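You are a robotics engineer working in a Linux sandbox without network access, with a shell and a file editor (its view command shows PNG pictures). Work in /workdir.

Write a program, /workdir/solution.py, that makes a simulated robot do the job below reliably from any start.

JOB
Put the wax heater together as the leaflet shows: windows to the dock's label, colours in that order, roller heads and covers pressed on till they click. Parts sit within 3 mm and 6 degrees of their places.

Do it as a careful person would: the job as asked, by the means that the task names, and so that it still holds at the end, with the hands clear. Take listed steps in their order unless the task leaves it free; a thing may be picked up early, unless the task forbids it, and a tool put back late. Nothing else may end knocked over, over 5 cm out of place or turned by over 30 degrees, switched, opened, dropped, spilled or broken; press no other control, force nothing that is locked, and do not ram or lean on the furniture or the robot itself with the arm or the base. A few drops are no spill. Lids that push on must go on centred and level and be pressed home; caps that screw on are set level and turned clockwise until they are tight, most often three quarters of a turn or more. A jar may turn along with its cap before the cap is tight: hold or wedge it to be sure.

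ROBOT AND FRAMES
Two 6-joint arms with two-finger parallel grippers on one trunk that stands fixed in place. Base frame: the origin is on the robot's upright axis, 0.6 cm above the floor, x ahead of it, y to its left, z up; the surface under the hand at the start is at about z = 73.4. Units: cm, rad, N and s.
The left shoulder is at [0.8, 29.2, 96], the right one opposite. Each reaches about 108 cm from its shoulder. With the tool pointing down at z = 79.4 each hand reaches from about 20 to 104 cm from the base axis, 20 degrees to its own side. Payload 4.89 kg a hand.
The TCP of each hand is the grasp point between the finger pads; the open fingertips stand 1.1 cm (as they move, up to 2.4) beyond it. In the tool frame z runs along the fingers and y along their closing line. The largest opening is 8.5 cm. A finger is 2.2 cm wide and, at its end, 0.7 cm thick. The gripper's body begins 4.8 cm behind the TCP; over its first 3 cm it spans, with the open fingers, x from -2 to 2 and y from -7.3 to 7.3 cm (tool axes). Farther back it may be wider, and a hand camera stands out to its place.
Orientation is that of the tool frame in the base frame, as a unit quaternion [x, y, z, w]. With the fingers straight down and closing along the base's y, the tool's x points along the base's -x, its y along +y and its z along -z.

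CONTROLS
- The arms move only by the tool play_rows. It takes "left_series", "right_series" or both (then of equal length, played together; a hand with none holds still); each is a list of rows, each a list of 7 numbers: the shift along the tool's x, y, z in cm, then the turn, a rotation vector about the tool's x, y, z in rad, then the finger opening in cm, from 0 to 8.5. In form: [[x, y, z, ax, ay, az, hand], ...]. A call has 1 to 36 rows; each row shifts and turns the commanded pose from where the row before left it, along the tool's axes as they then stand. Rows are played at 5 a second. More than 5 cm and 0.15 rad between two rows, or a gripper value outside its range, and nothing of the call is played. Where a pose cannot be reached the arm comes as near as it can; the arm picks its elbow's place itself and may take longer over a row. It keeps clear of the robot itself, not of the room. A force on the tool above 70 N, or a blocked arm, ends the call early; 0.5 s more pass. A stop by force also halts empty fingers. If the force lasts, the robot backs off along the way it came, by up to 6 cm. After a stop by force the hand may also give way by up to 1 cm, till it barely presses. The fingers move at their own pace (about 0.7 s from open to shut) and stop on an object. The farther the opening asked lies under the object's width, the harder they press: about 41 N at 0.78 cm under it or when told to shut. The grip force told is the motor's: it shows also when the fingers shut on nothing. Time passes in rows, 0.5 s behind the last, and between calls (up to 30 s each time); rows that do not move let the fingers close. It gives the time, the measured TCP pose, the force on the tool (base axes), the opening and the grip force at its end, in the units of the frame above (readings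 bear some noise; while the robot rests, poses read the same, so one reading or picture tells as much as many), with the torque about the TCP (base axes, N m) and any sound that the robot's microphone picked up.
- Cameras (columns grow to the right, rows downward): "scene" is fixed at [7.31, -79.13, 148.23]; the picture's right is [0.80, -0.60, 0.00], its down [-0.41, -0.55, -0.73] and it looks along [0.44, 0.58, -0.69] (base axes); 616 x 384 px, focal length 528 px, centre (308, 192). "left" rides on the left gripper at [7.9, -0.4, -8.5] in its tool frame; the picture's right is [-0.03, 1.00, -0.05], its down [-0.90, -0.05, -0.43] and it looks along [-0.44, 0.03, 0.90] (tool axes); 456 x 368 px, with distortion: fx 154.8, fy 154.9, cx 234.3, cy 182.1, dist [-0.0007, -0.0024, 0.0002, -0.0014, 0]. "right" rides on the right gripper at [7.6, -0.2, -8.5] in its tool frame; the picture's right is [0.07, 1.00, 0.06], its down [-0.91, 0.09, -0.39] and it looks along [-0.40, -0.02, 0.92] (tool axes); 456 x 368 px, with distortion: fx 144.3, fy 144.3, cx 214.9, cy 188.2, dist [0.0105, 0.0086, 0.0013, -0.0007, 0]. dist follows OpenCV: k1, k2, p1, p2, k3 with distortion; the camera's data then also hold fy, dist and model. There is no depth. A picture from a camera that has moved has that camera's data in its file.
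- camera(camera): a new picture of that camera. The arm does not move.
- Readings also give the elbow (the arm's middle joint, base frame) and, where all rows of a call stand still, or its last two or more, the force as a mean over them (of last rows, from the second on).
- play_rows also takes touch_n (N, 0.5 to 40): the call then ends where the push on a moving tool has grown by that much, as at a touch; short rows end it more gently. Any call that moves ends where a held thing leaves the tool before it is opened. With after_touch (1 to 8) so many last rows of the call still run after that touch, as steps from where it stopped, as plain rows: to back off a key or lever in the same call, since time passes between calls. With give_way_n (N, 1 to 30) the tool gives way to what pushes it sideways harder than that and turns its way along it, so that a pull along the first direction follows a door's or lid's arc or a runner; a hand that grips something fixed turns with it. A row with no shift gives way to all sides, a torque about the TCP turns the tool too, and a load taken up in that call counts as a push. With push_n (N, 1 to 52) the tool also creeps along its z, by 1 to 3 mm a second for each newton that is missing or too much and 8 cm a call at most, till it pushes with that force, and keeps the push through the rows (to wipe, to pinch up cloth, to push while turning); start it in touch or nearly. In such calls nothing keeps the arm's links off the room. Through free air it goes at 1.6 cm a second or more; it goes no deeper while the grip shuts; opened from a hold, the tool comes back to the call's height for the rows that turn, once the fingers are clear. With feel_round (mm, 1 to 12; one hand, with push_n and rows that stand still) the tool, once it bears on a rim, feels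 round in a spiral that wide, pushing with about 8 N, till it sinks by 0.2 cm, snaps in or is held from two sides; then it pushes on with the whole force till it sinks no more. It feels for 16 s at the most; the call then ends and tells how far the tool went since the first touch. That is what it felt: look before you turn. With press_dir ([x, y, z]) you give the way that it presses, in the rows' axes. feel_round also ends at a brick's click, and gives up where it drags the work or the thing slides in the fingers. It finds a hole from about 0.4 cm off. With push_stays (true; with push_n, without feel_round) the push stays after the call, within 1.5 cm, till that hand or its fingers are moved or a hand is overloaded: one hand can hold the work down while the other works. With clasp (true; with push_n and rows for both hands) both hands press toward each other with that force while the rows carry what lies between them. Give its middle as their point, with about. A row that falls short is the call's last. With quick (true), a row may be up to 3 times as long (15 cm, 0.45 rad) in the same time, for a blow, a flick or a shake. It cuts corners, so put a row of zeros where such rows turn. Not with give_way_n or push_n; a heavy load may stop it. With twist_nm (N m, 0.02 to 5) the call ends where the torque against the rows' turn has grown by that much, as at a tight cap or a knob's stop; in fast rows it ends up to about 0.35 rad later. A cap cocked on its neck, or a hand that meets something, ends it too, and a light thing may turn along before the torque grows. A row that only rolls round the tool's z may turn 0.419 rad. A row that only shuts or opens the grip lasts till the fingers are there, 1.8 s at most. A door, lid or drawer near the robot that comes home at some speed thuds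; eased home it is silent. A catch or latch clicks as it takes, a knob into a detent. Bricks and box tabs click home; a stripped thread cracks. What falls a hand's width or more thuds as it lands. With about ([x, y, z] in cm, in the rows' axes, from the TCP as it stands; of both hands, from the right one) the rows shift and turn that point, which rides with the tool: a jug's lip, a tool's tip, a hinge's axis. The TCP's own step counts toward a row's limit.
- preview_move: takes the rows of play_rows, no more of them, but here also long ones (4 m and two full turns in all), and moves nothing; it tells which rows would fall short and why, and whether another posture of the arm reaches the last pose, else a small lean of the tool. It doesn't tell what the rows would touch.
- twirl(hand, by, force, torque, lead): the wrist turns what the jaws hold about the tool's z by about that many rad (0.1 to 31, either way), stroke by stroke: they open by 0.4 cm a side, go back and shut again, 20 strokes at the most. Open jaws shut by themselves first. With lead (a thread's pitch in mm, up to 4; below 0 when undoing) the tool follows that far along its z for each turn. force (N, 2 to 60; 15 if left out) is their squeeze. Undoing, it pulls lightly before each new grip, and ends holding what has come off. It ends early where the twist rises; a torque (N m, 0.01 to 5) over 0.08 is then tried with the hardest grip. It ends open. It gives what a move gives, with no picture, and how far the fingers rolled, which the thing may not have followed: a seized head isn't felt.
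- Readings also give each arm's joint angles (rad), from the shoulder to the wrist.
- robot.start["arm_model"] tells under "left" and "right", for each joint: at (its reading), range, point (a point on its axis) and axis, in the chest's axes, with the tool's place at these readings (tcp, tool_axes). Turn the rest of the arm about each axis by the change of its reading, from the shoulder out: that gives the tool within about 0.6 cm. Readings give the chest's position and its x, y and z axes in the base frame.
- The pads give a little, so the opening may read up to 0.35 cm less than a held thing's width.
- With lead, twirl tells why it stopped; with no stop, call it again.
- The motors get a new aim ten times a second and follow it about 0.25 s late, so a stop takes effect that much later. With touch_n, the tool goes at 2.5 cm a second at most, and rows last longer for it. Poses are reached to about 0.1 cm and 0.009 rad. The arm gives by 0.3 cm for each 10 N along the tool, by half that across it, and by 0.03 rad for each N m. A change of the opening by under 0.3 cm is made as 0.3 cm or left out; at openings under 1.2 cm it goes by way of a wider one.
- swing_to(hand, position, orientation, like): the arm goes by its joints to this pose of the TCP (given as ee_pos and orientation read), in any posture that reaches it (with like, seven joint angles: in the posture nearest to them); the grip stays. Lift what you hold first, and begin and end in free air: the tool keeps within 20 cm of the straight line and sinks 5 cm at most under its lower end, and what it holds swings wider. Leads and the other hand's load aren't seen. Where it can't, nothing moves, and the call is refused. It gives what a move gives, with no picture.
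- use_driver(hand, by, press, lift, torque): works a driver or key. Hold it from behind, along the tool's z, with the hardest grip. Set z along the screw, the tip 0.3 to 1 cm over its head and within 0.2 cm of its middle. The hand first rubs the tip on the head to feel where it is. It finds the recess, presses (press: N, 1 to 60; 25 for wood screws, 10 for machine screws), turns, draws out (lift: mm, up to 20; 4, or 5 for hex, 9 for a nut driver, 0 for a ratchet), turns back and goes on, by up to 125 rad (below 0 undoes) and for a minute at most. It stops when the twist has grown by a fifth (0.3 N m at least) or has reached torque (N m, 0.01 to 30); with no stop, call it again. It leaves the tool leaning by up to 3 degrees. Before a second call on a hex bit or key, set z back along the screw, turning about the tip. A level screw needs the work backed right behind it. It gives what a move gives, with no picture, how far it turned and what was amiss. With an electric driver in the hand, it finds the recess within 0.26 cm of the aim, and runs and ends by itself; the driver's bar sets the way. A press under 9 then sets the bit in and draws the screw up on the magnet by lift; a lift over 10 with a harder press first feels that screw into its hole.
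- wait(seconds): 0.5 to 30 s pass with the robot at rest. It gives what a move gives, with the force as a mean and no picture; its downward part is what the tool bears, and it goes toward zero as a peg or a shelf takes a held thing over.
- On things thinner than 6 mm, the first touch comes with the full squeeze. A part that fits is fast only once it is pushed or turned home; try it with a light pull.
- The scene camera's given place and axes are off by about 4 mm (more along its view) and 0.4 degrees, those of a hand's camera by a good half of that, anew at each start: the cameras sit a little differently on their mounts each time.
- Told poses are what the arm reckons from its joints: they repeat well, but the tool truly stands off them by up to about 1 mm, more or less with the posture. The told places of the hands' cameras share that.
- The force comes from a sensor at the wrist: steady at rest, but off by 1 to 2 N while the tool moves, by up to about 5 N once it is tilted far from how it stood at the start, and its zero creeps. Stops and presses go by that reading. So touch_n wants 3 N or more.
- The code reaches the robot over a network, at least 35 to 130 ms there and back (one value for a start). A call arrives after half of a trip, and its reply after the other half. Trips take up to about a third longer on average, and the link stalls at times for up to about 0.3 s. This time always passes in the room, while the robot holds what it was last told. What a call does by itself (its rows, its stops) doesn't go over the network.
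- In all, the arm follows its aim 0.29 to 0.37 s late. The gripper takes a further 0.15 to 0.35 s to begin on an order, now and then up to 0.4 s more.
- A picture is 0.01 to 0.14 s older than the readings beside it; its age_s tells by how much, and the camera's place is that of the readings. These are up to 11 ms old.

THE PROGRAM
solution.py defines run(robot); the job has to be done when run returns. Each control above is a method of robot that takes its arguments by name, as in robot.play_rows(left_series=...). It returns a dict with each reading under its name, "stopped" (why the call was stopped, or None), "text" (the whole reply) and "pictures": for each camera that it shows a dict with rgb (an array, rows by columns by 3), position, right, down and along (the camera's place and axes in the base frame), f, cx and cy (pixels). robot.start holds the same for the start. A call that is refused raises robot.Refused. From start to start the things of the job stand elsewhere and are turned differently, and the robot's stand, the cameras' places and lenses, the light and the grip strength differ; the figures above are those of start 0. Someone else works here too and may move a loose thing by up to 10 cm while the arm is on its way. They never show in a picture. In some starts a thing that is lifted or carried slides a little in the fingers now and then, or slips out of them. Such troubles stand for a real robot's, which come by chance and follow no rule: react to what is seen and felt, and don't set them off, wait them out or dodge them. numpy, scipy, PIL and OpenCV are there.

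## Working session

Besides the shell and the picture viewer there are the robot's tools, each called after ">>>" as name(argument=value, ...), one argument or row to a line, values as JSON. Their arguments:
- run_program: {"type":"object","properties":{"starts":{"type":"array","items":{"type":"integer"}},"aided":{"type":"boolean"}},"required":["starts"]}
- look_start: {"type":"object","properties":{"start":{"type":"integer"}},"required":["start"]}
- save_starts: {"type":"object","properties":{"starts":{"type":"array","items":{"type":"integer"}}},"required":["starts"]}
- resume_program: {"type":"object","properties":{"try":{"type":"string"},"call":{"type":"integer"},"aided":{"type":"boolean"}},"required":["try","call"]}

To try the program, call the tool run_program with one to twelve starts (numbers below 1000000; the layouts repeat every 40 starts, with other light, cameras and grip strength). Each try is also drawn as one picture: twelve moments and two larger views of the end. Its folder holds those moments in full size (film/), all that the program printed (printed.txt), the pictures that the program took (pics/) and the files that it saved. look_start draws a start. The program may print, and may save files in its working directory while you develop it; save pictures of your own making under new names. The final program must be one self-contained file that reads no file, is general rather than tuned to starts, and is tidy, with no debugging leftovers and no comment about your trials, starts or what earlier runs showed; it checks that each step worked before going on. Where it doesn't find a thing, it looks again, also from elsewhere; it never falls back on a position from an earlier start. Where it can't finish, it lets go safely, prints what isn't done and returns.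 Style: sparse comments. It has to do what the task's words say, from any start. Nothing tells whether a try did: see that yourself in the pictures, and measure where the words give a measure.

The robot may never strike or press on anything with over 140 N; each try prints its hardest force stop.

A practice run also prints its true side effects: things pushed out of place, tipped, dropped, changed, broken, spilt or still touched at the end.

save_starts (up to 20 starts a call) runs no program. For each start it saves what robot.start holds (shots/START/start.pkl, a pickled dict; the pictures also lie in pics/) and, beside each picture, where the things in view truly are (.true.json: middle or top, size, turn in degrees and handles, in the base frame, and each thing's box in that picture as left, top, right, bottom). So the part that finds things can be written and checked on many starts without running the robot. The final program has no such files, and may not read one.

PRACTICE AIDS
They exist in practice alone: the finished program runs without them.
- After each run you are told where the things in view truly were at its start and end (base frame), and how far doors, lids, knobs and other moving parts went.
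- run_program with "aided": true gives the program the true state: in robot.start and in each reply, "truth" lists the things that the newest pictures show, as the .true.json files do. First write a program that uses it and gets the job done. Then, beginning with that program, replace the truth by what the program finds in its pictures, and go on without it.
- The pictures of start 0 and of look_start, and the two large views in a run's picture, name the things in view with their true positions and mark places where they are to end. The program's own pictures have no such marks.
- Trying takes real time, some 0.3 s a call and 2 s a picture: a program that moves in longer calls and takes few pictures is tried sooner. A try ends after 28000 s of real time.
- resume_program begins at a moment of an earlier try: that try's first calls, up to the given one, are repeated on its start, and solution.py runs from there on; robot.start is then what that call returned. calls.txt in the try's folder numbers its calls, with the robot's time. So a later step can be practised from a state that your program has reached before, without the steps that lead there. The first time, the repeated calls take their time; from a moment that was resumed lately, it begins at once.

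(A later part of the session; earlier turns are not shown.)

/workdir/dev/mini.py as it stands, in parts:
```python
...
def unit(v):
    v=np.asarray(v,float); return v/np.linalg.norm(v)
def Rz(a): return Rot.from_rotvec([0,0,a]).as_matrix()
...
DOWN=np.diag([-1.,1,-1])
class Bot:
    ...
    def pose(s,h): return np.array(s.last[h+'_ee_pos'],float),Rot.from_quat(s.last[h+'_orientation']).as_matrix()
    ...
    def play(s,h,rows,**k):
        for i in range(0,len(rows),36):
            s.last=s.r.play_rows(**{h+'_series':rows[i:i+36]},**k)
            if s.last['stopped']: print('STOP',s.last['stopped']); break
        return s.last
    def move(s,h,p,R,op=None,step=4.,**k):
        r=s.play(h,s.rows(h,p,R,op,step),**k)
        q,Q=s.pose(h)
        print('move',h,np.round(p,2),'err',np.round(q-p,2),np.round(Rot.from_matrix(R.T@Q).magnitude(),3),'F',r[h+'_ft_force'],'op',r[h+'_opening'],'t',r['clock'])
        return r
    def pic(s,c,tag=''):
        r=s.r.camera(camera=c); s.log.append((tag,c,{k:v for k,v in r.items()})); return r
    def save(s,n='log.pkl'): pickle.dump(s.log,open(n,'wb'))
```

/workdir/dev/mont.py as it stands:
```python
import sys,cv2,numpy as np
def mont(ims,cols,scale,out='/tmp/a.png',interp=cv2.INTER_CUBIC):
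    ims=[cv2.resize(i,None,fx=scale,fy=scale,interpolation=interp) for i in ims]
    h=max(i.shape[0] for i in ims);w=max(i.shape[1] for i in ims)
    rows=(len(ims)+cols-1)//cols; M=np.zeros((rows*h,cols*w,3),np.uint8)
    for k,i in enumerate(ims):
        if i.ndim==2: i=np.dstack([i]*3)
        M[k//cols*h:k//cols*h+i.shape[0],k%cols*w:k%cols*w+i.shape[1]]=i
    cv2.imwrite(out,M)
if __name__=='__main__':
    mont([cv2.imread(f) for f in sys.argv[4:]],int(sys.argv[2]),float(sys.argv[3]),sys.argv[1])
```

View /tmp/a.png

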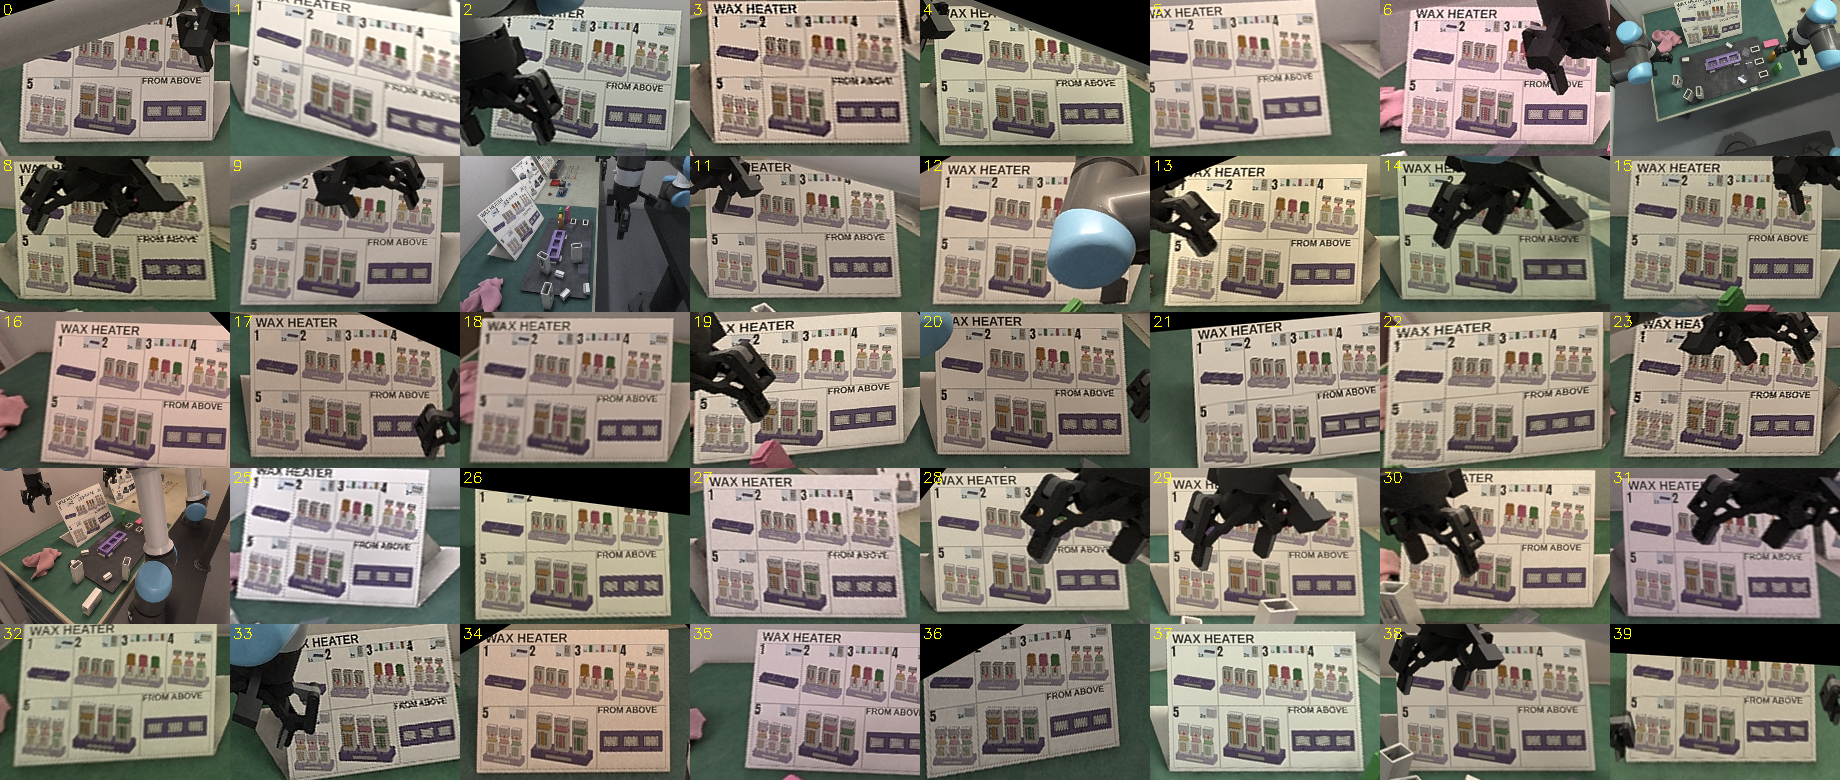

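View /tmp/a.png

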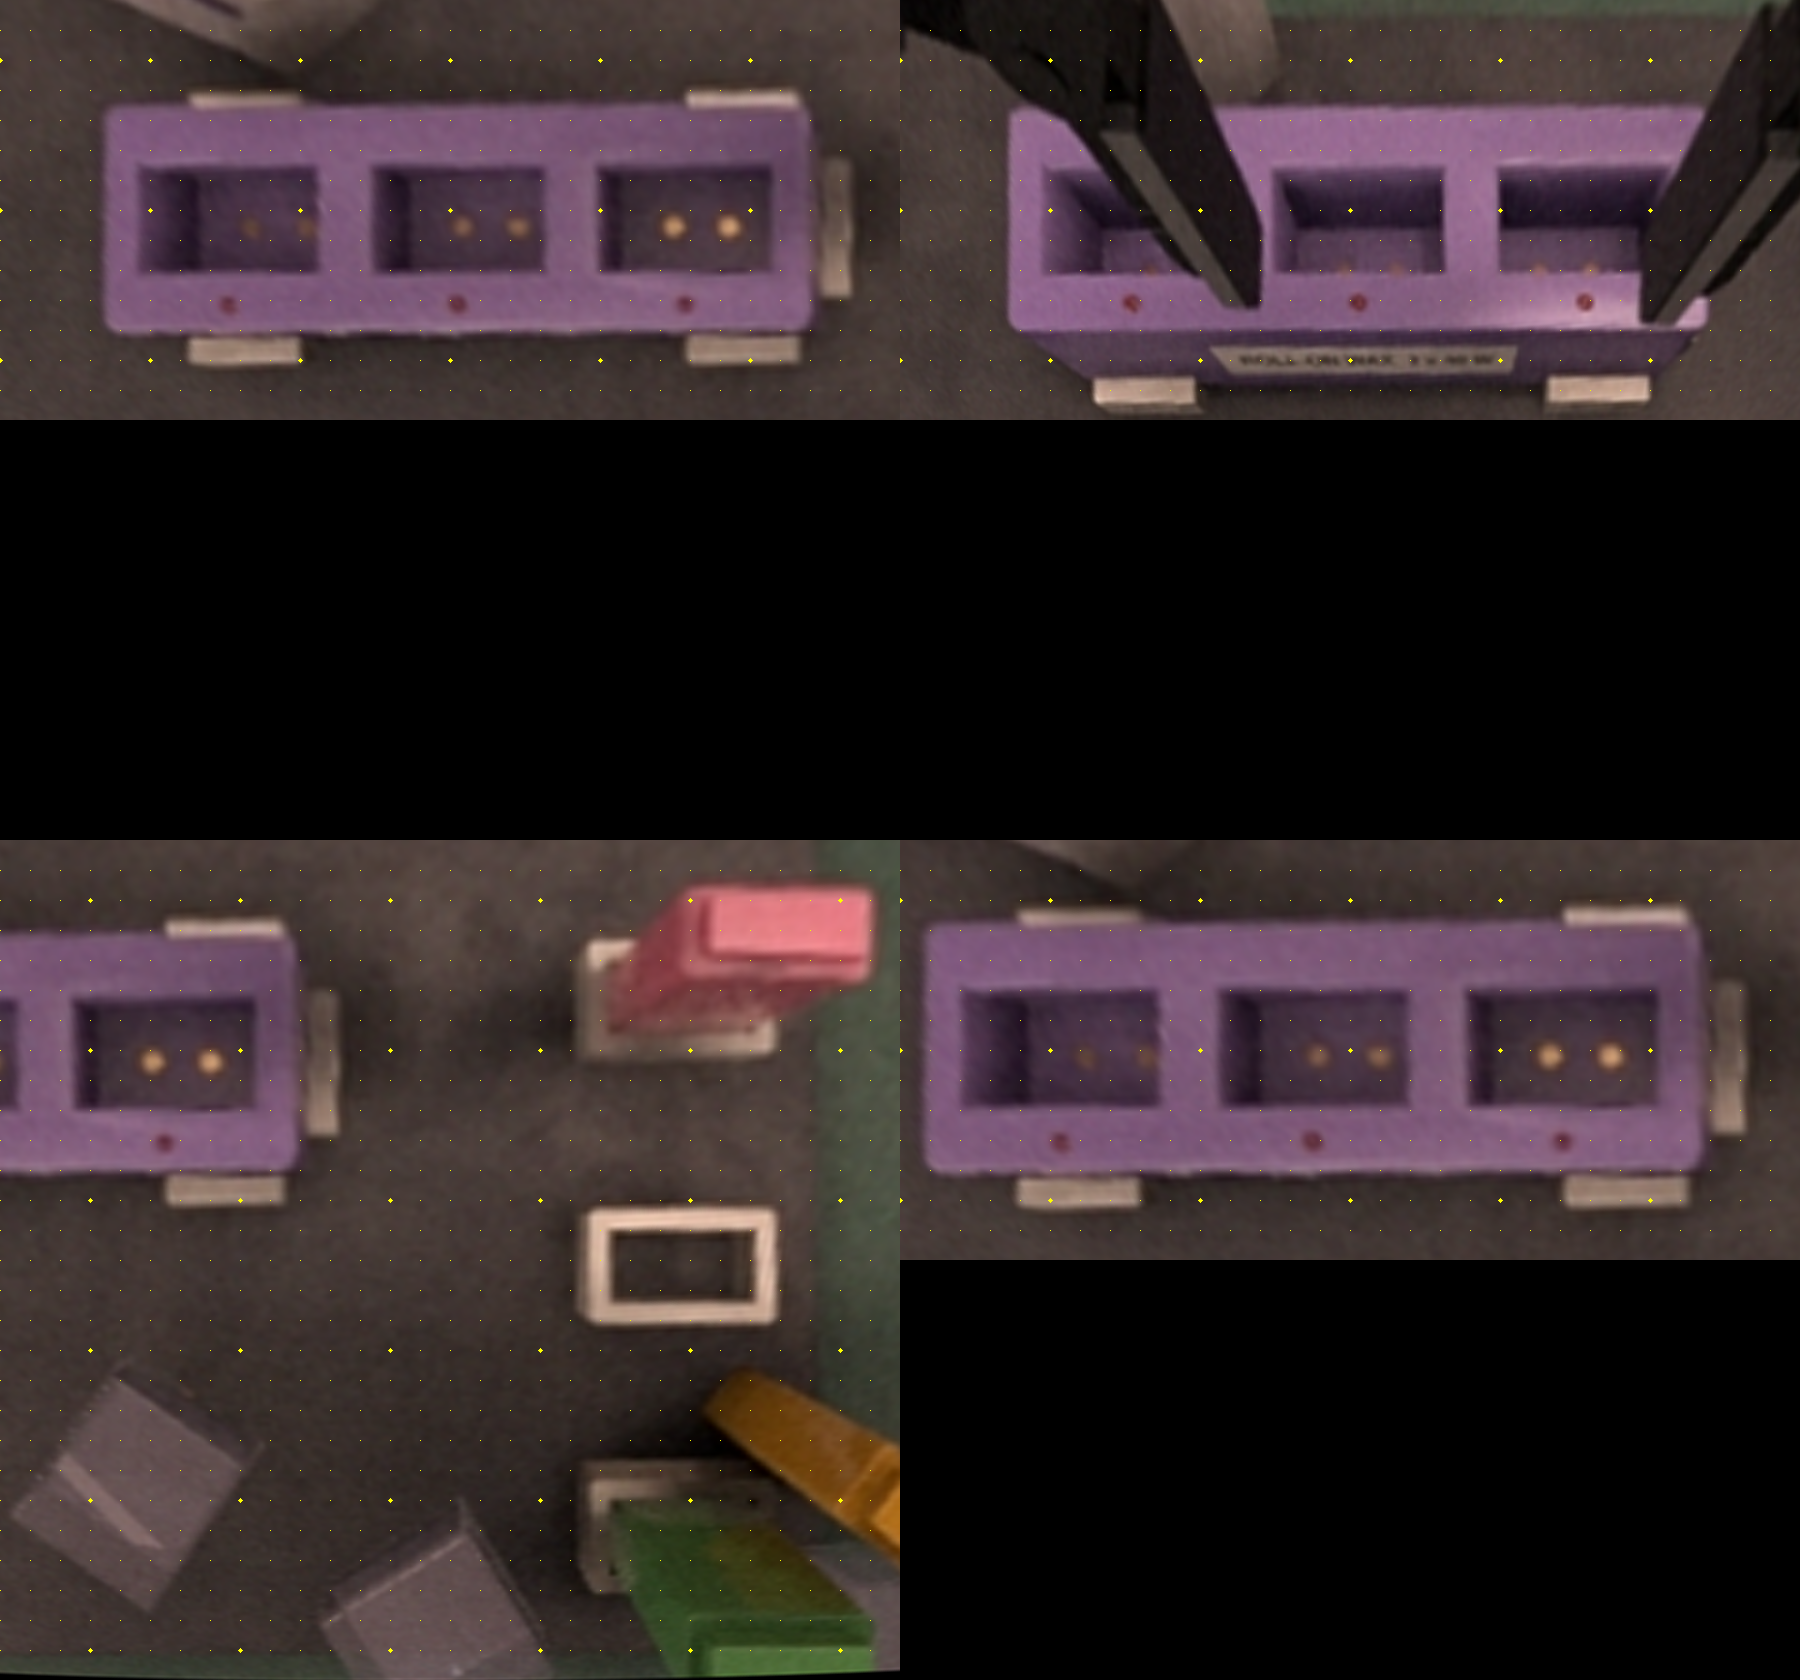

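View /tmp/b.png

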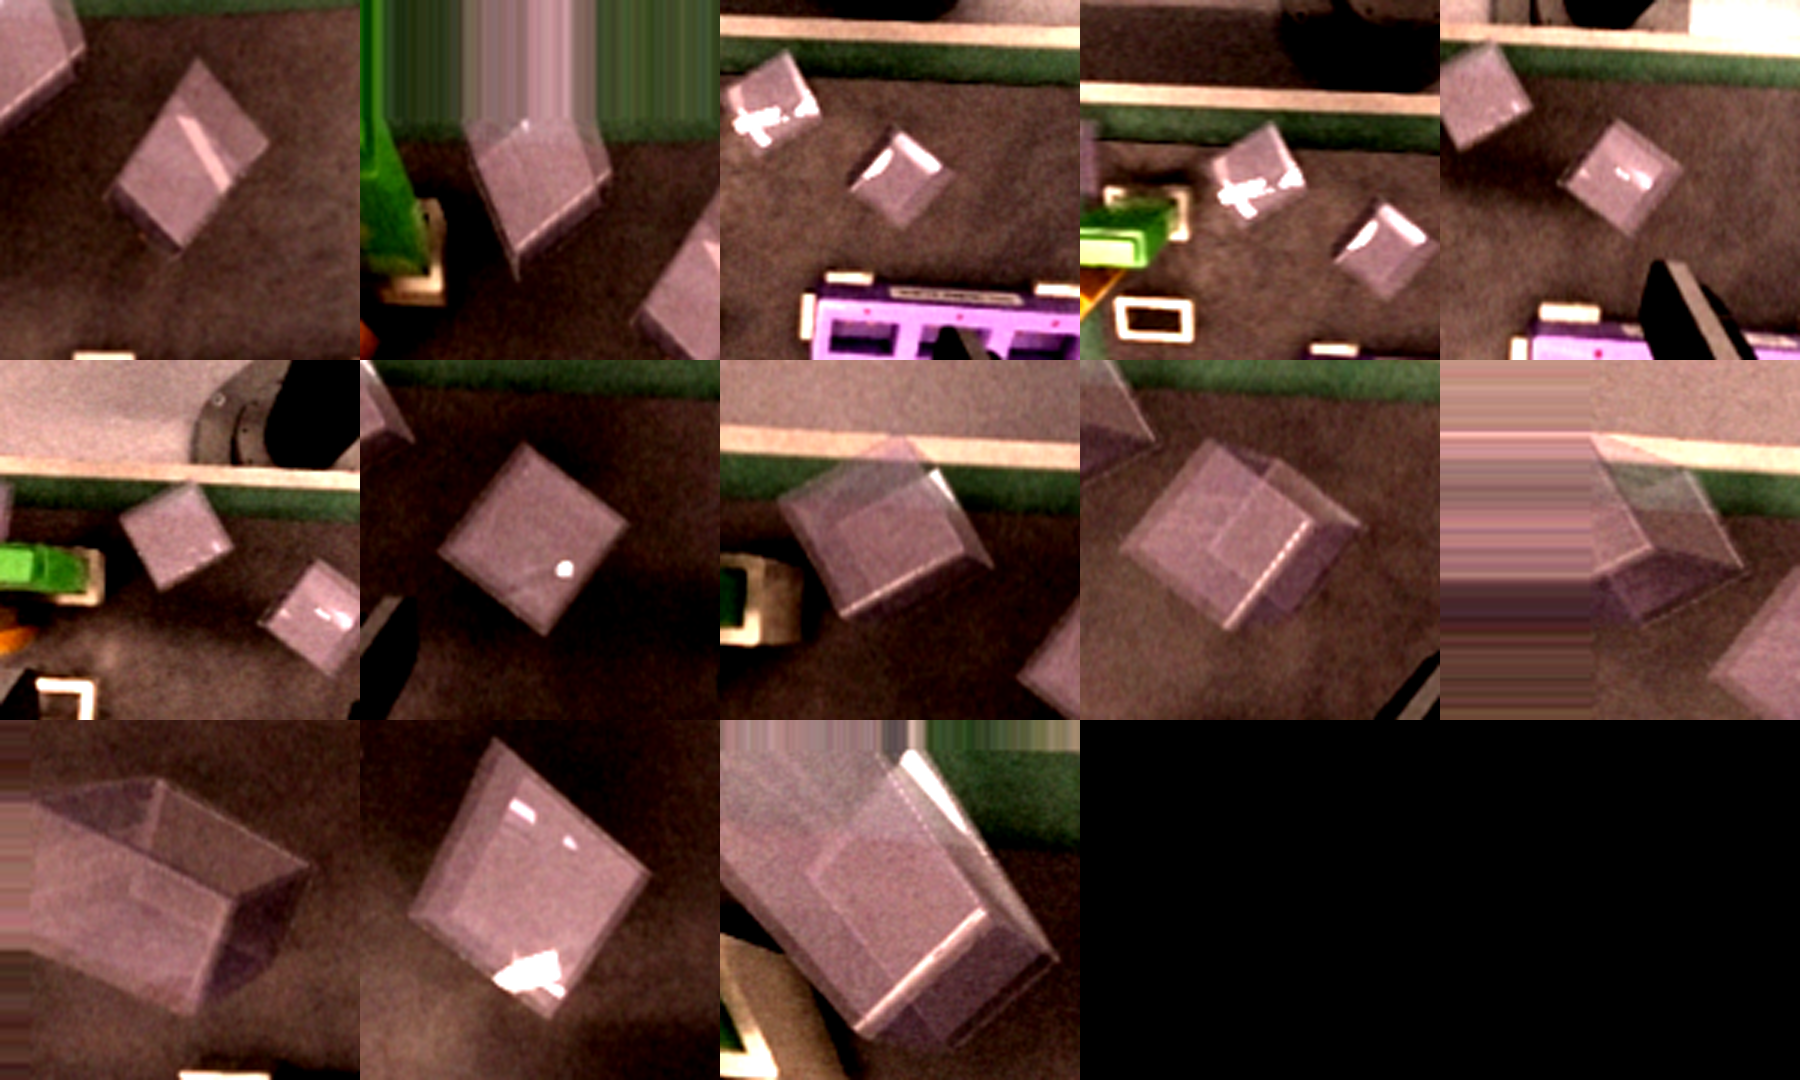

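```bash
cd /workdir; cat >> dev/mini.py <<'E'
def extra(r):
    return ' | '.join(l for l in r['text'].split('\n') if not l.startswith(('left_','right_','chest','clock','left joints','right joints')))
def frame(y,z):
    y=unit(y);z=unit(z);return np.column_stack([np.cross(y,z),y,z])
Z=np.array([0,0,1.])
def grip(b,h,op):
    b.open[h]=op; r=b.play(h,[[0,0,0,0,0,0,op]]); print('grip',op,r[h+'_opening'],r[h+'_gripper_force'],r[h+'_ft_force'],r[h+'_ee_pos'],r['clock'],extra(r))
def tru(b,h,name,near):
    r=b.pic(h,name); T=[t for t in r['truth'] if name in t['name']]
    if T:
        t=min(T,key=lambda t:np.linalg.norm(np.array(t['centre'])-near)); print('TRUE',t); return t
def show(b,h,tag):
    r=b.last;print(tag,r[h+'_ee_pos'],r[h+'_ft_force'],r[h+'_wrist_torque'],r[h+'_opening'],r['clock'],extra(r))
def feel(b,h,n=15,w=4):
    p,R=b.pose(h)
    b.play(h,[[0,0,0,0,0,0,b.open[h]]]*5,push_n=n,feel_round=w,press_dir=[float(v) for v in R.T@-Z]); show(b,h,'feel')
E
cat > dev/ex2.py <<'E'
def run(robot):
    b=Bot(robot)
    D=Rz(np.radians(-88));o=np.array([50.8,-4.7,74.6]);slot=lambda k,z=0:o+D@[7.6*k,0,z]
    h='left'
    c=np.array([56.6,22.7,85.2]);P=Rz(np.radians(-156)); R=frame(-P[:,1],-Z)
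    b.move(h,c+8*Z,R,6); b.move(h,c+8*Z,R); b.move(h,c+8*Z,R);b.pic(h)
    b.move(h,c-.5*Z,R);b.move(h,c-.5*Z,R); grip(b,h,0); b.pic(h); b.move(h,c+14*Z,R); tru(b,h,'cartridge heater',c+9*Z)
    R=frame(-D[:,1],-Z)
    b.move(h,slot(0,24),R)
    for off in ([.3,0],[0,.3],[.2,0],[0,.2],[-.2,0],[0,-.2],[.1,0],[0,.1],[0,0]):
        q=slot(0,3.6+10.1)+D@[*off,0]; print('OFF',off)
        b.move(h,q+.6*Z,R);b.move(h,q+.6*Z,R); b.move(h,q-1*Z,R,step=.2,touch_n=5); show(b,h,'touch'); b.move(h,q+.6*Z,R)
    tru(b,h,'cartridge heater',q)
    b.move(h,q+.4*Z+D@[.2,.2,0],R); feel(b,h)
    tru(b,h,'cartridge heater',q); grip(b,h,6); b.move(h,slot(0,18),R); tru(b,h,'cartridge heater',q)
    b.move(h,slot(0,28),R); b.move(h,[45,40,108],DOWN)
    h='right'
    c=np.array([53.8,-29.1,85.8]);P=Rz(np.radians(91)); R=frame(-P[:,1],-Z)
    b.move(h,c+8*Z,R,5); b.pic(h)
    b.move(h,c-.3*Z,R);b.move(h,c-.3*Z,R); grip(b,h,0); b.move(h,c+15*Z,R); tru(b,h,'pink',c)
    R=frame(D[:,1],-Z); b.move(h,slot(0,26),R); b.move(h,slot(0,24),R); b.pic(h); b.pic('scene')
    b.move(h,slot(0,20),R,step=.3,touch_n=5); show(b,h,'touch')
    if b.last['stopped']: feel(b,h)
    b.move(h,b.pose(h)[0]*[1,1,0]+Z*85,R,step=.4,touch_n=8); show(b,h,'touch'); tru(b,h,'pink',c)
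    grip(b,h,5); b.move(h,slot(0,20),R); tru(b,h,'pink',c); b.pic('scene');b.move(h,slot(0,28),R);b.move(h,[50,-45,108],DOWN)
    b.save()
E
cat dev/mini.py dev/ex2.py > solution.py
```

```text
(no output)
```

>>> run_program(
  starts=[0],
  aided=true,
)

```text
start 0: the program ran to its end; ended at 121 s after 77 calls; force stops 0; side effects: none; picture: runs/005_start0/film.png
truly, at the start (base frame, cm): cartridge heater middle [59.4, 2.5, 79.9], turned -46.0 degrees; yellow wax cartridge middle [39.0, -33.5, 80.2], turned 54.0 degrees; cartridge heater middle [56.6, 22.7, 79.9], turned -156.0 degrees; pink wax cartridge middle [53.8, -29.1, 80.2], turned 91.0 degrees; cartridge heater middle [49.8, 28.5, 78.7], turned 141.0 degrees; green wax cartridge middle [35.8, -29.8, 80.2], turned -88.0 degrees; roller head middle [37.7, 7.4, 75.8], turned 58.0 degrees; dust cover middle [32.3, -21.7, 76.3], turned 34.0 degrees; roller head middle [39.3, 15.9, 75.8], turned -78.0 degrees; dust cover middle [32.1, -37.0, 75.9], turned 177.0 degrees; roller head middle [33.2, 22.4, 75.8], turned -8.0 degrees; dust cover middle [36.9, -11.7, 76.3], turned 58.0 degrees; heater dock middle [50.8, -4.7, 76.4], turned -88.0 degrees; black job board middle [46.3, -4.9, 75.1], turned -88.0 degrees; pump head middle [64.9, -82.0, 80.2], turned -88.0 degrees; wax heater leaflet middle [79.1, -14.7, 86.7], turned -87.0 degrees
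truly, at the end (base frame, cm): cartridge heater middle [59.4, 2.5, 79.9], turned -46.0 degrees; yellow wax cartridge middle [39.0, -33.5, 80.2], turned 54.0 degrees; cartridge heater middle [50.8, -4.8, 81.1], turned -88.0 degrees; pink wax cartridge middle [50.8, -4.8, 83.9], turned 92.0 degrees; cartridge heater middle [49.8, 28.5, 78.7], turned 141.0 degrees; green wax cartridge middle [35.8, -29.8, 80.2], turned -88.0 degrees; roller head middle [37.7, 7.4, 75.8], turned 58.0 degrees; dust cover middle [32.3, -21.7, 76.3], turned 34.0 degrees; roller head middle [39.3, 15.9, 75.8], turned -78.0 degrees; dust cover middle [32.1, -37.0, 75.9], turned 177.0 degrees; roller head middle [33.3, 22.4, 75.8], turned -8.0 degrees; dust cover middle [37.0, -11.7, 76.3], turned 58.0 degrees; towel middle [75.3, 32.3, 75.9], its own corners [[85.3, 36.1, 75.6], [81.7, 26.0, 73.7], [82.0, 27.1, 74.3], [68.9, 44.6, 74.5]], 23% lying open
.1  93.8] err [-0.02  0.    0.05] 0.003 F [0.4, 0.0, 0.2] op 5.05 t 81.8
move right [ 53.8 -29.1  85.5] err [0.06 0.08 0.  ] 0.006 F [0.2, -0.4, 0.6] op 5.05 t 83.4
move right [ 53.8 -29.1  85.5] err [ 0.02 -0.03  0.02] 0.004 F [0.4, 0.1, 0.5] op 5.05 t 84.4
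grip 0 2.27 40.9 [0.4, 0.4, 0.8] [53.82, -29.12, 85.51] 86.1 
move right [ 53.8 -29.1 100.8] err [-0.13 -0.04 -0.01] 0.004 F [0.3, 0.3, -1.1] op 2.27 t 87.7
TRUE {'name': 'pink wax cartridge', 'centre': [53.7, -29.2, 95.5], 'size': [4.7, 2.3, 11.2], 'yaw': 91.0, 'tilt': 0, 'foot_top_z': [89.9, 101.1]}
move right [ 50.8  -4.7 100.6] err [0.04 0.02 0.07] 0.005 F [0.6, 0.1, -0.8] op 2.27 t 90.1
move right [50.8 -4.7 98.6] err [ 0.01  0.04 -0.1 ] 0.006 F [0.9, 0.3, -0.3] op 2.27 t 91.1
STOP stopped in row 9 (right hand): the force on the tool changed by as much as was asked; the commanded pose now lies on the row's line, as far along as the tool got
move right [50.8 -4.7 94.6] err [0.06 0.03 2.12] 0.005 F [0.2, -0.3, -0.7] op 2.27 t 93.9
touch [50.86, -4.67, 96.72] [0.2, -0.3, -0.7] [-0.02, -0.01, 0.0] 2.27 93.9 stopped in row 9 (right hand): the force on the tool changed by as much as was asked; the commanded pose now lies on the row's line, as far along as the tool got
feel [50.94, -4.93, 92.09] [2.1, -0.2, 8.3] [-0.18, -0.07, 0.01] 2.27 110.2 the right tool went since the first touch: [0.07, -0.26, -4.61]
STOP stopped in row 10 (right hand): the force on the tool changed by as much as was asked; the commanded pose now lies on the row's line, as far along as the tool got
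move right [50.94 -4.93 85.  ] err [-0.07  0.02  4.17] 0.018 F [0.6, 0.5, 2.6] op 2.27 t 112.8
touch [50.87, -4.91, 89.17] [0.6, 0.5, 2.6] [0.18, -0.06, 0.04] 2.27 112.8 stopped in row 10 (right hand): the force on the tool changed by as much as was asked; the commanded pose now lies on the row's line, as far along as the tool got
TRUE {'name': 'pink wax cartridge', 'centre': [50.8, -4.8, 83.9], 'size': [4.7, 2.3, 11.2], 'yaw': 92.0, 'tilt': 1, 'foot_top_z': [78.2, 89.5]}
grip 5 5.0 0.0 [0.6, 0.0, 0.5] [50.83, -4.98, 89.15] 114.6 
move right [50.8 -4.7 94.6] err [ 0.    0.   -0.03] 0.006 F [0.1, 0.6, 0.8] op 5.0 t 115.8
TRUE {'name': 'pink wax cartridge', 'centre': [50.8, -4.8, 83.9], 'size': [4.7, 2.3, 11.2], 'yaw': 92.0, 'tilt': 1, 'foot_top_z': [78.2, 89.5]}
move right [ 50.8  -4.7 102.6] err [ 0.04  0.02 -0.03] 0.004 F [0.6, 0.1, 0.3] op 5.0 t 117.5
move right [ 50 -45 108] err [0.01 0.05 0.06] 0.004 F [0.3, 1.0, 0.1] op 5.0 t 120.6
```

```bash
cd /workdir; d=$(ls -d runs/* | tail -n1); cut -c1-330 $d/printed.txt; tail -n 1 $d/calls.txt; python3 dev/mont.py /tmp/a.png 4 1 $(ls $d/pics/*t.png | tail -n +3)
```

```text
move left [56.6 22.7 93.2] err [ 0.01  0.04 -0.03] 0.003 F [0.3, 0.0, 0.1] op 6.05 t 2.1
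move left [56.6 22.7 93.2] err [ 0.01  0.03 -0.01] 0.003 F [0.0, -0.2, 0.2] op 6.05 t 3.1
move left [56.6 22.7 93.2] err [-0.08 -0.05  0.02] 0.003 F [-0.4, -0.2, 0.0] op 6.05 t 4.2
move left [56.6 22.7 84.7] err [ 0.06 -0.01  0.03] 0.005 F [-0.1, 0.0, 1.0] op 6.05 t 5.7
move left [56.6 22.7 84.7] err [-0.01  0.05 -0.05] 0.005 F [0.1, -0.2, 1.2] op 6.05 t 6.8
grip 0 3.4 40.2 [-0.4, -0.8, 1.2] [56.61, 22.73, 84.68] 9.1 
move left [56.6 22.7 99.2] err [-0.03  0.02 -0.02] 0.005 F [0.0, 0.1, -1.4] op 3.4 t 10.9
TRUE {'name': 'cartridge heater', 'centre': [56.6, 22.7, 94.4], 'size': [5.6, 3.4, 10.6], 'yaw': -155.0, 'tilt': 0, 'foot_top_z': [89.1, 99.7]}
move left [50.8 -4.7 98.6] err [-0.07 -0.02  0.09] 0.003 F [-0.1, 0.2, -0.8] op 3.4 t 13.7
OFF [0.3, 0]
move left [50.81 -5.   88.9 ] err [ 0.02 -0.05  0.06] 0.005 F [-0.5, 0.1, -0.5] op 3.4 t 15.2
move left [50.81 -5.   88.9 ] err [-0.02  0.02 -0.04] 0.003 F [-0.3, 0.5, -0.6] op 3.4 t 16.2
STOP stopped in row 7 (left hand): the force on the tool changed by as much as was asked; the commanded pose now lies on the row's line, as far along as the tool got
move left [50.81 -5.   87.3 ] err [-0.04  0.11  0.76] 0.006 F [0.2, 1.3, 0.2] op 3.4 t 18.2
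touch [50.77, -4.89, 88.06] [0.2, 1.3, 0.2] [-0.01, -0.02, 0.0] 3.4 18.2 stopped in row 7 (left hand): the force on the tool changed by as much as was asked; the commanded pose now lies on the row's line, as far along as the tool got
move left [50.81 -5.   88.9 ] err [ 0.03 -0.09  0.04] 0.008 F [0.0, 0.2, -1.4] op 3.4 t 19.2
OFF [0, 0.3]
move left [51.1  -4.69 88.9 ] err [0.05 0.01 0.03] 0.008 F [-0.7, 0.0, -0.9] op 3.4 t 20.3
move left [51.1  -4.69 88.9 ] err [ 0.05 -0.01 -0.01] 0.006 F [-0.7, -0.1, -0.8] op 3.4 t 21.3
STOP stopped in row 7 (left hand): the force on the tool changed by as much as was asked; the commanded pose now lies on the row's line, as far along as the tool got
move left [51.1  -4.69 87.3 ] err [-0.14  0.04  0.79] 0.006 F [-2.3, 0.3, 0.6] op 3.4 t 23.3
touch [50.96, -4.65, 88.09] [-2.3, 0.3, 0.6] [0.01, 0.21, -0.04] 3.4 23.3 stopped in row 7 (left hand): the force on the tool changed by as much as was asked; the commanded pose now lies on the row's line, as far along as the tool got
move left [51.1  -4.69 88.9 ] err [ 0.1  -0.03 -0.02] 0.006 F [-0.3, -0.5, -0.9] op 3.4 t 24.4
OFF [0.2, 0]
move left [50.81 -4.9  88.9 ] err [-0.04  0.03  0.  ] 0.006 F [0.3, 0.0, -0.9] op 3.4 t 25.4
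move left [50.81 -4.9  88.9 ] err [ 0.04 -0.01 -0.03] 0.006 F [0.0, 0.0, -0.8] op 3.4 t 26.4
move left [50.81 -4.9  87.3 ] err [-0.05  0.04  0.03] 0.01 F [-0.2, 1.8, 0.2] op 3.4 t 28.9
touch [50.76, -4.86, 87.33] [-0.2, 1.8, 0.2] [0.07, -0.08, 0.05] 3.4 28.9 
move left [50.81 -4.9  88.9 ] err [ 0.   -0.06 -0.04] 0.008 F [-0.3, -0.3, -1.3] op 3.4 t 29.9
OFF [0, 0.2]
move left [51.   -4.69 88.9 ] err [-0.01 -0.02  0.01] 0.008 F [-0.3, -0.6, -0.8] op 3.4 t 30.9
move left [51.   -4.69 88.9 ] err [-0.02 -0.03 -0.02] 0.006 F [-0.7, 0.0, -0.8] op 3.4 t 32.0
STOP stopped in row 7 (left hand): the force on the tool changed by as much as was asked; the commanded pose now lies on the row's line, as far along as the tool got
move left [51.   -4.69 87.3 ] err [-0.11 -0.03  0.71] 0.007 F [-1.0, -0.1, 0.6] op 3.4 t 34.1
touch [50.89, -4.72, 88.01] [-1.0, -0.1, 0.6] [0.03, 0.12, -0.02] 3.4 34.1 stopped in row 7 (left hand): the force on the tool changed by as much as was asked; the commanded pose now lies on the row's line, as far along as the tool got
move left [51.   -4.69 88.9 ] err [0.09 0.09 0.09] 0.008 F [-0.2, 0.1, -0.5] op 3.4 t 35.1
OFF [-0.2, 0]
move left [50.79 -4.5  88.9 ] err [-0.   -0.02  0.01] 0.006 F [-0.2, 0.0, -1.1] op 3.4 t 36.1
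move left [50.79 -4.5  88.9 ] err [ 0.02 -0.03 -0.02] 0.004 F [0.0, -0.1, -1.4] op 3.4 t 37.2
STOP stopped in row 7 (left hand): the force on the tool changed by as much as was asked; the commanded pose now lies on the row's line, as far along as the tool got
move left [50.79 -4.5  87.3 ] err [ 0.02 -0.14  0.68] 0.009 F [-0.9, -0.9, 0.4] op 3.4 t 39.3
touch [50.81, -4.64, 87.98] [-0.9, -0.9, 0.4] [-0.12, -0.02, 0.04] 3.4 39.3 stopped in row 7 (left hand): the force on the tool changed by as much as was asked; the commanded pose now lies on the row's line, as far along as the tool got
move left [50.79 -4.5  88.9 ] err [-0.    0.17 -0.05] 0.005 F [-0.4, 0.0, -1.3] op 3.4 t 40.3
OFF [0, -0.2]
move left [50.6  -4.71 88.9 ] err [-0.   -0.04  0.07] 0.005 F [-0.2, 0.5, -0.6] op 3.4 t 41.4
move left [50.6  -4.71 88.9 ] err [-0.   -0.01  0.03] 0.009 F [0.2, -0.2, -0.5] op 3.4 t 42.4
move left [50.6  -4.71 87.3 ] err [ 0.04 -0.   -0.04] 0.006 F [2.2, -0.4, -0.8] op 3.4 t 45.2
touch [50.64, -4.71, 87.26] [2.2, -0.4, -0.8] [0.03, -0.38, 0.11] 3.4 45.2 
move left [50.6  -4.71 88.9 ] err [-0.05 -0.02  0.04] 0.01 F [-0.5, -0.6, -1.4] op 3.4 t 46.3
OFF [0.1, 0]
move left [50.8 -4.8 88.9] err [-0.02  0.02 -0.01] 0.003 F [-1.1, 0.2, -1.0] op 3.4 t 47.3
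move left [50.8 -4.8 88.9] err [-0.01  0.03 -0.01] 0.003 F [-0.7, 0.2, -0.5] op 3.4 t 48.3
STOP stopped in row 7 (left hand): the force on the tool changed by as much as was asked; the commanded pose now lies on the row's line, as far along as the tool got
move left [50.8 -4.8 87.3] err [-0.03 -0.05  0.7 ] 0.006 F [-1.5, 0.6, 1.6] op 3.4 t 50.5
touch [50.77, -4.85, 88.0] [-1.5, 0.6, 1.6] [-0.13, 0.04, -0.02] 3.4 50.5 stopped in row 7 (left hand): the force on the tool changed by as much as was asked; the commanded pose now lies on the row's line, as far along as the tool got
move left [50.8 -4.8 88.9] err [ 0.05  0.06 -0.03] 0.006 F [-0.7, -0.2, -1.3] op 3.4 t 51.5
OFF [0, 0.1]
move left [50.9 -4.7 88.9] err [0.   0.04 0.06] 0.007 F [-1.0, -0.4, -1.5] op 3.4 t 52.5
move left [50.9 -4.7 88.9] err [ 0.06 -0.01 -0.04] 0.006 F [-0.6, -0.4, -0.8] op 3.4 t 53.6
move left [50.9 -4.7 87.3] err [-0.11 -0.06 -0.04] 0.002 F [-1.1, -0.5, -0.1] op 3.4 t 56.2
touch [50.79, -4.76, 87.26] [-1.1, -0.5, -0.1] [0.01, 0.09, 0.05] 3.4 56.2 
move left [50.9 -4.7 88.9] err [ 0.05  0.03 -0.01] 0.005 F [-0.3, -0.1, -2.1] op 3.4 t 57.2
OFF [0, 0]
move left [50.8 -4.7 88.9] err [-0.02  0.01  0.07] 0.005 F [-0.2, 0.2, -1.9] op 3.4 t 58.2
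move left [50.8 -4.7 88.9] err [ 0.02  0.   -0.03] 0.008 F [-0.1, 0.4, -2.1] op 3.4 t 59.3
move left [50.8 -4.7 87.3] err [ 0.01 -0.03 -0.04] 0.006 F [-1.4, -1.5, 0.4] op 3.4 t 61.7
touch [50.81, -4.73, 87.26] [-1.4, -1.5, 0.4] [-0.29, 0.16, 0.11] 3.4 61.7 
move left [50.8 -4.7 88.9] err [ 0.05  0.07 -0.02] 0.006 F [-0.5, -0.3, -1.0] op 3.4 t 62.7
TRUE {'name': 'cartridge heater', 'centre': [50.9, -4.6, 84.1], 'size': [5.6, 3.4, 10.6], 'yaw': -88.0, 'tilt': 0, 'foot_top_z': [78.8, 89.5]}
move left [51.01 -4.89 88.7 ] err [-0.03 -0.06  0.03] 0.006 F [-0.6, 0.6, -1.0] op 3.4 t 63.9
STOP stopped in row 5 (left hand): it sank and bears again, or is held from two sides; the commanded pose is now the measured one
feel [50.77, -4.8, 85.89] [-0.2, -0.4, 1.7] [0.0, -0.04, 0.02] 3.4 70.7 the left tool went since the first touch: [-0.17, 0.12, -2.21] | stopped in row 5 (left hand): it sank and bears again, or is held from two sides; the commanded pose is now the measured one
TRUE {'name': 'cartridge heater', 'centre': [50.8, -4.8, 81.1], 'size': [5.6, 3.4, 10.6], 'yaw': -88.0, 'tilt': 0, 'foot_top_z': [75.8, 86.5]}
grip 6 5.99 0.0 [0.1, -0.5, 0.2] [50.77, -4.8, 85.89] 72.4 
move left [50.8 -4.7 92.6] err [-0.01 -0.06 -0.01] 0.006 F [-0.6, 0.0, 0.0] op 5.99 t 73.6
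TRUE {'name': 'cartridge heater', 'centre': [50.8, -4.8, 81.1], 'size': [5.6, 3.4, 10.6], 'yaw': -88.0, 'tilt': 0, 'foot_top_z': [75.8, 86.4]}
move left [ 50.8  -4.7 102.6] err [0.01 0.04 0.02] 0.005 F [-0.3, 0.2, 0.0] op 5.99 t 75.2
move left [ 45  40 108] err [-0.12  0.01 -0.03] 0.007 F [-0.2, 0.0, 0.3] op 5.99 t 78.6
move right [ 53.8 -29.1  93.8] err [-0.02  0.    0.05] 0.003 F [0.4, 0.0, 0.2] op 5.05 t 81.8
move right [ 53.8 -29.1  85.5] err [0.06 0.08 0.  ] 0.006 F [0.2, -0.4, 0.6] op 5.05 t 83.4
move right [ 53.8 -29.1  85.5] err [ 0.02 -0.03  0.02] 0.004 F [0.4, 0.1, 0.5] op 5.05 t 84.4
grip 0 2.27 40.9 [0.4, 0.4, 0.8] [53.82, -29.12, 85.51] 86.1 
move right [ 53.8 -29.1 100.8] err [-0.13 -0.04 -0.01] 0.004 F [0.3, 0.3, -1.1] op 2.27 t 87.7
TRUE {'name': 'pink wax cartridge', 'centre': [53.7, -29.2, 95.5], 'size': [4.7, 2.3, 11.2], 'yaw': 91.0, 'tilt': 0, 'foot_top_z': [89.9, 101.1]}
move right [ 50.8  -4.7 100.6] err [0.04 0.02 0.07] 0.005 F [0.6, 0.1, -0.8] op 2.27 t 90.1
move right [50.8 -4.7 98.6] err [ 0.01  0.04 -0.1 ] 0.006 F [0.9, 0.3, -0.3] op 2.27 t 91.1
STOP stopped in row 9 (right hand): the force on the tool changed by as much as was asked; the commanded pose now lies on the row's line, as far along as the tool got
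move right [50.8 -4.7 94.6] err [0.06 0.03 2.12] 0.005 F [0.2, -0.3, -0.7] op 2.27 t 93.9
touch [50.86, -4.67, 96.72] [0.2, -0.3, -0.7] [-0.02, -0.01, 0.0] 2.27 93.9 stopped in row 9 (right hand): the force on the tool changed by as much as was asked; the commanded pose now lies on the row's line, as far along as the tool got
feel [50.94, -4.93, 92.09] [2.1, -0.2, 8.3] [-0.18, -0.07, 0.01] 2.27 110.2 the right tool went since the first touch: [0.07, -0.26, -4.61]
STOP stopped in row 10 (right hand): the force on the tool changed by as much as was asked; the commanded pose now lies on the row's line, as far along as the tool got
move right [50.94 -4.93 85.  ] err [-0.07  0.02  4.17] 0.018 F [0.6, 0.5, 2.6] op 2.27 t 112.8
touch [50.87, -4.91, 89.17] [0.6, 0.5, 2.6] [0.18, -0.06, 0.04] 2.27 112.8 stopped in row 10 (right hand): the force on the tool changed by as much as was asked; the commanded pose now lies on the row's line, as far along as the tool got
TRUE {'name': 'pink wax cartridge', 'centre': [50.8, -4.8, 83.9], 'size': [4.7, 2.3, 11.2], 'yaw': 92.0, 'tilt': 1, 'foot_top_z': [78.2, 89.5]}
grip 5 5.0 0.0 [0.6, 0.0, 0.5] [50.83, -4.98, 89.15] 114.6 
move right [50.8 -4.7 94.6] err [ 0.    0.   -0.03] 0.006 F [0.1, 0.6, 0.8] op 5.0 t 115.8
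TRUE {'name': 'pink wax cartridge', 'centre': [50.8, -4.8, 83.9], 'size': [4.7, 2.3, 11.2], 'yaw': 92.0, 'tilt': 1, 'foot_top_z': [78.2, 89.5]}
move right [ 50.8  -4.7 102.6] err [ 0.04  0.02 -0.03] 0.004 F [0.6, 0.1, 0.3] op 5.0 t 117.5
move right [ 50 -45 108] err [0.01 0.05 0.06] 0.004 F [0.3, 1.0, 0.1] op 5.0 t 120.6
77 120.6 s play_rows
```

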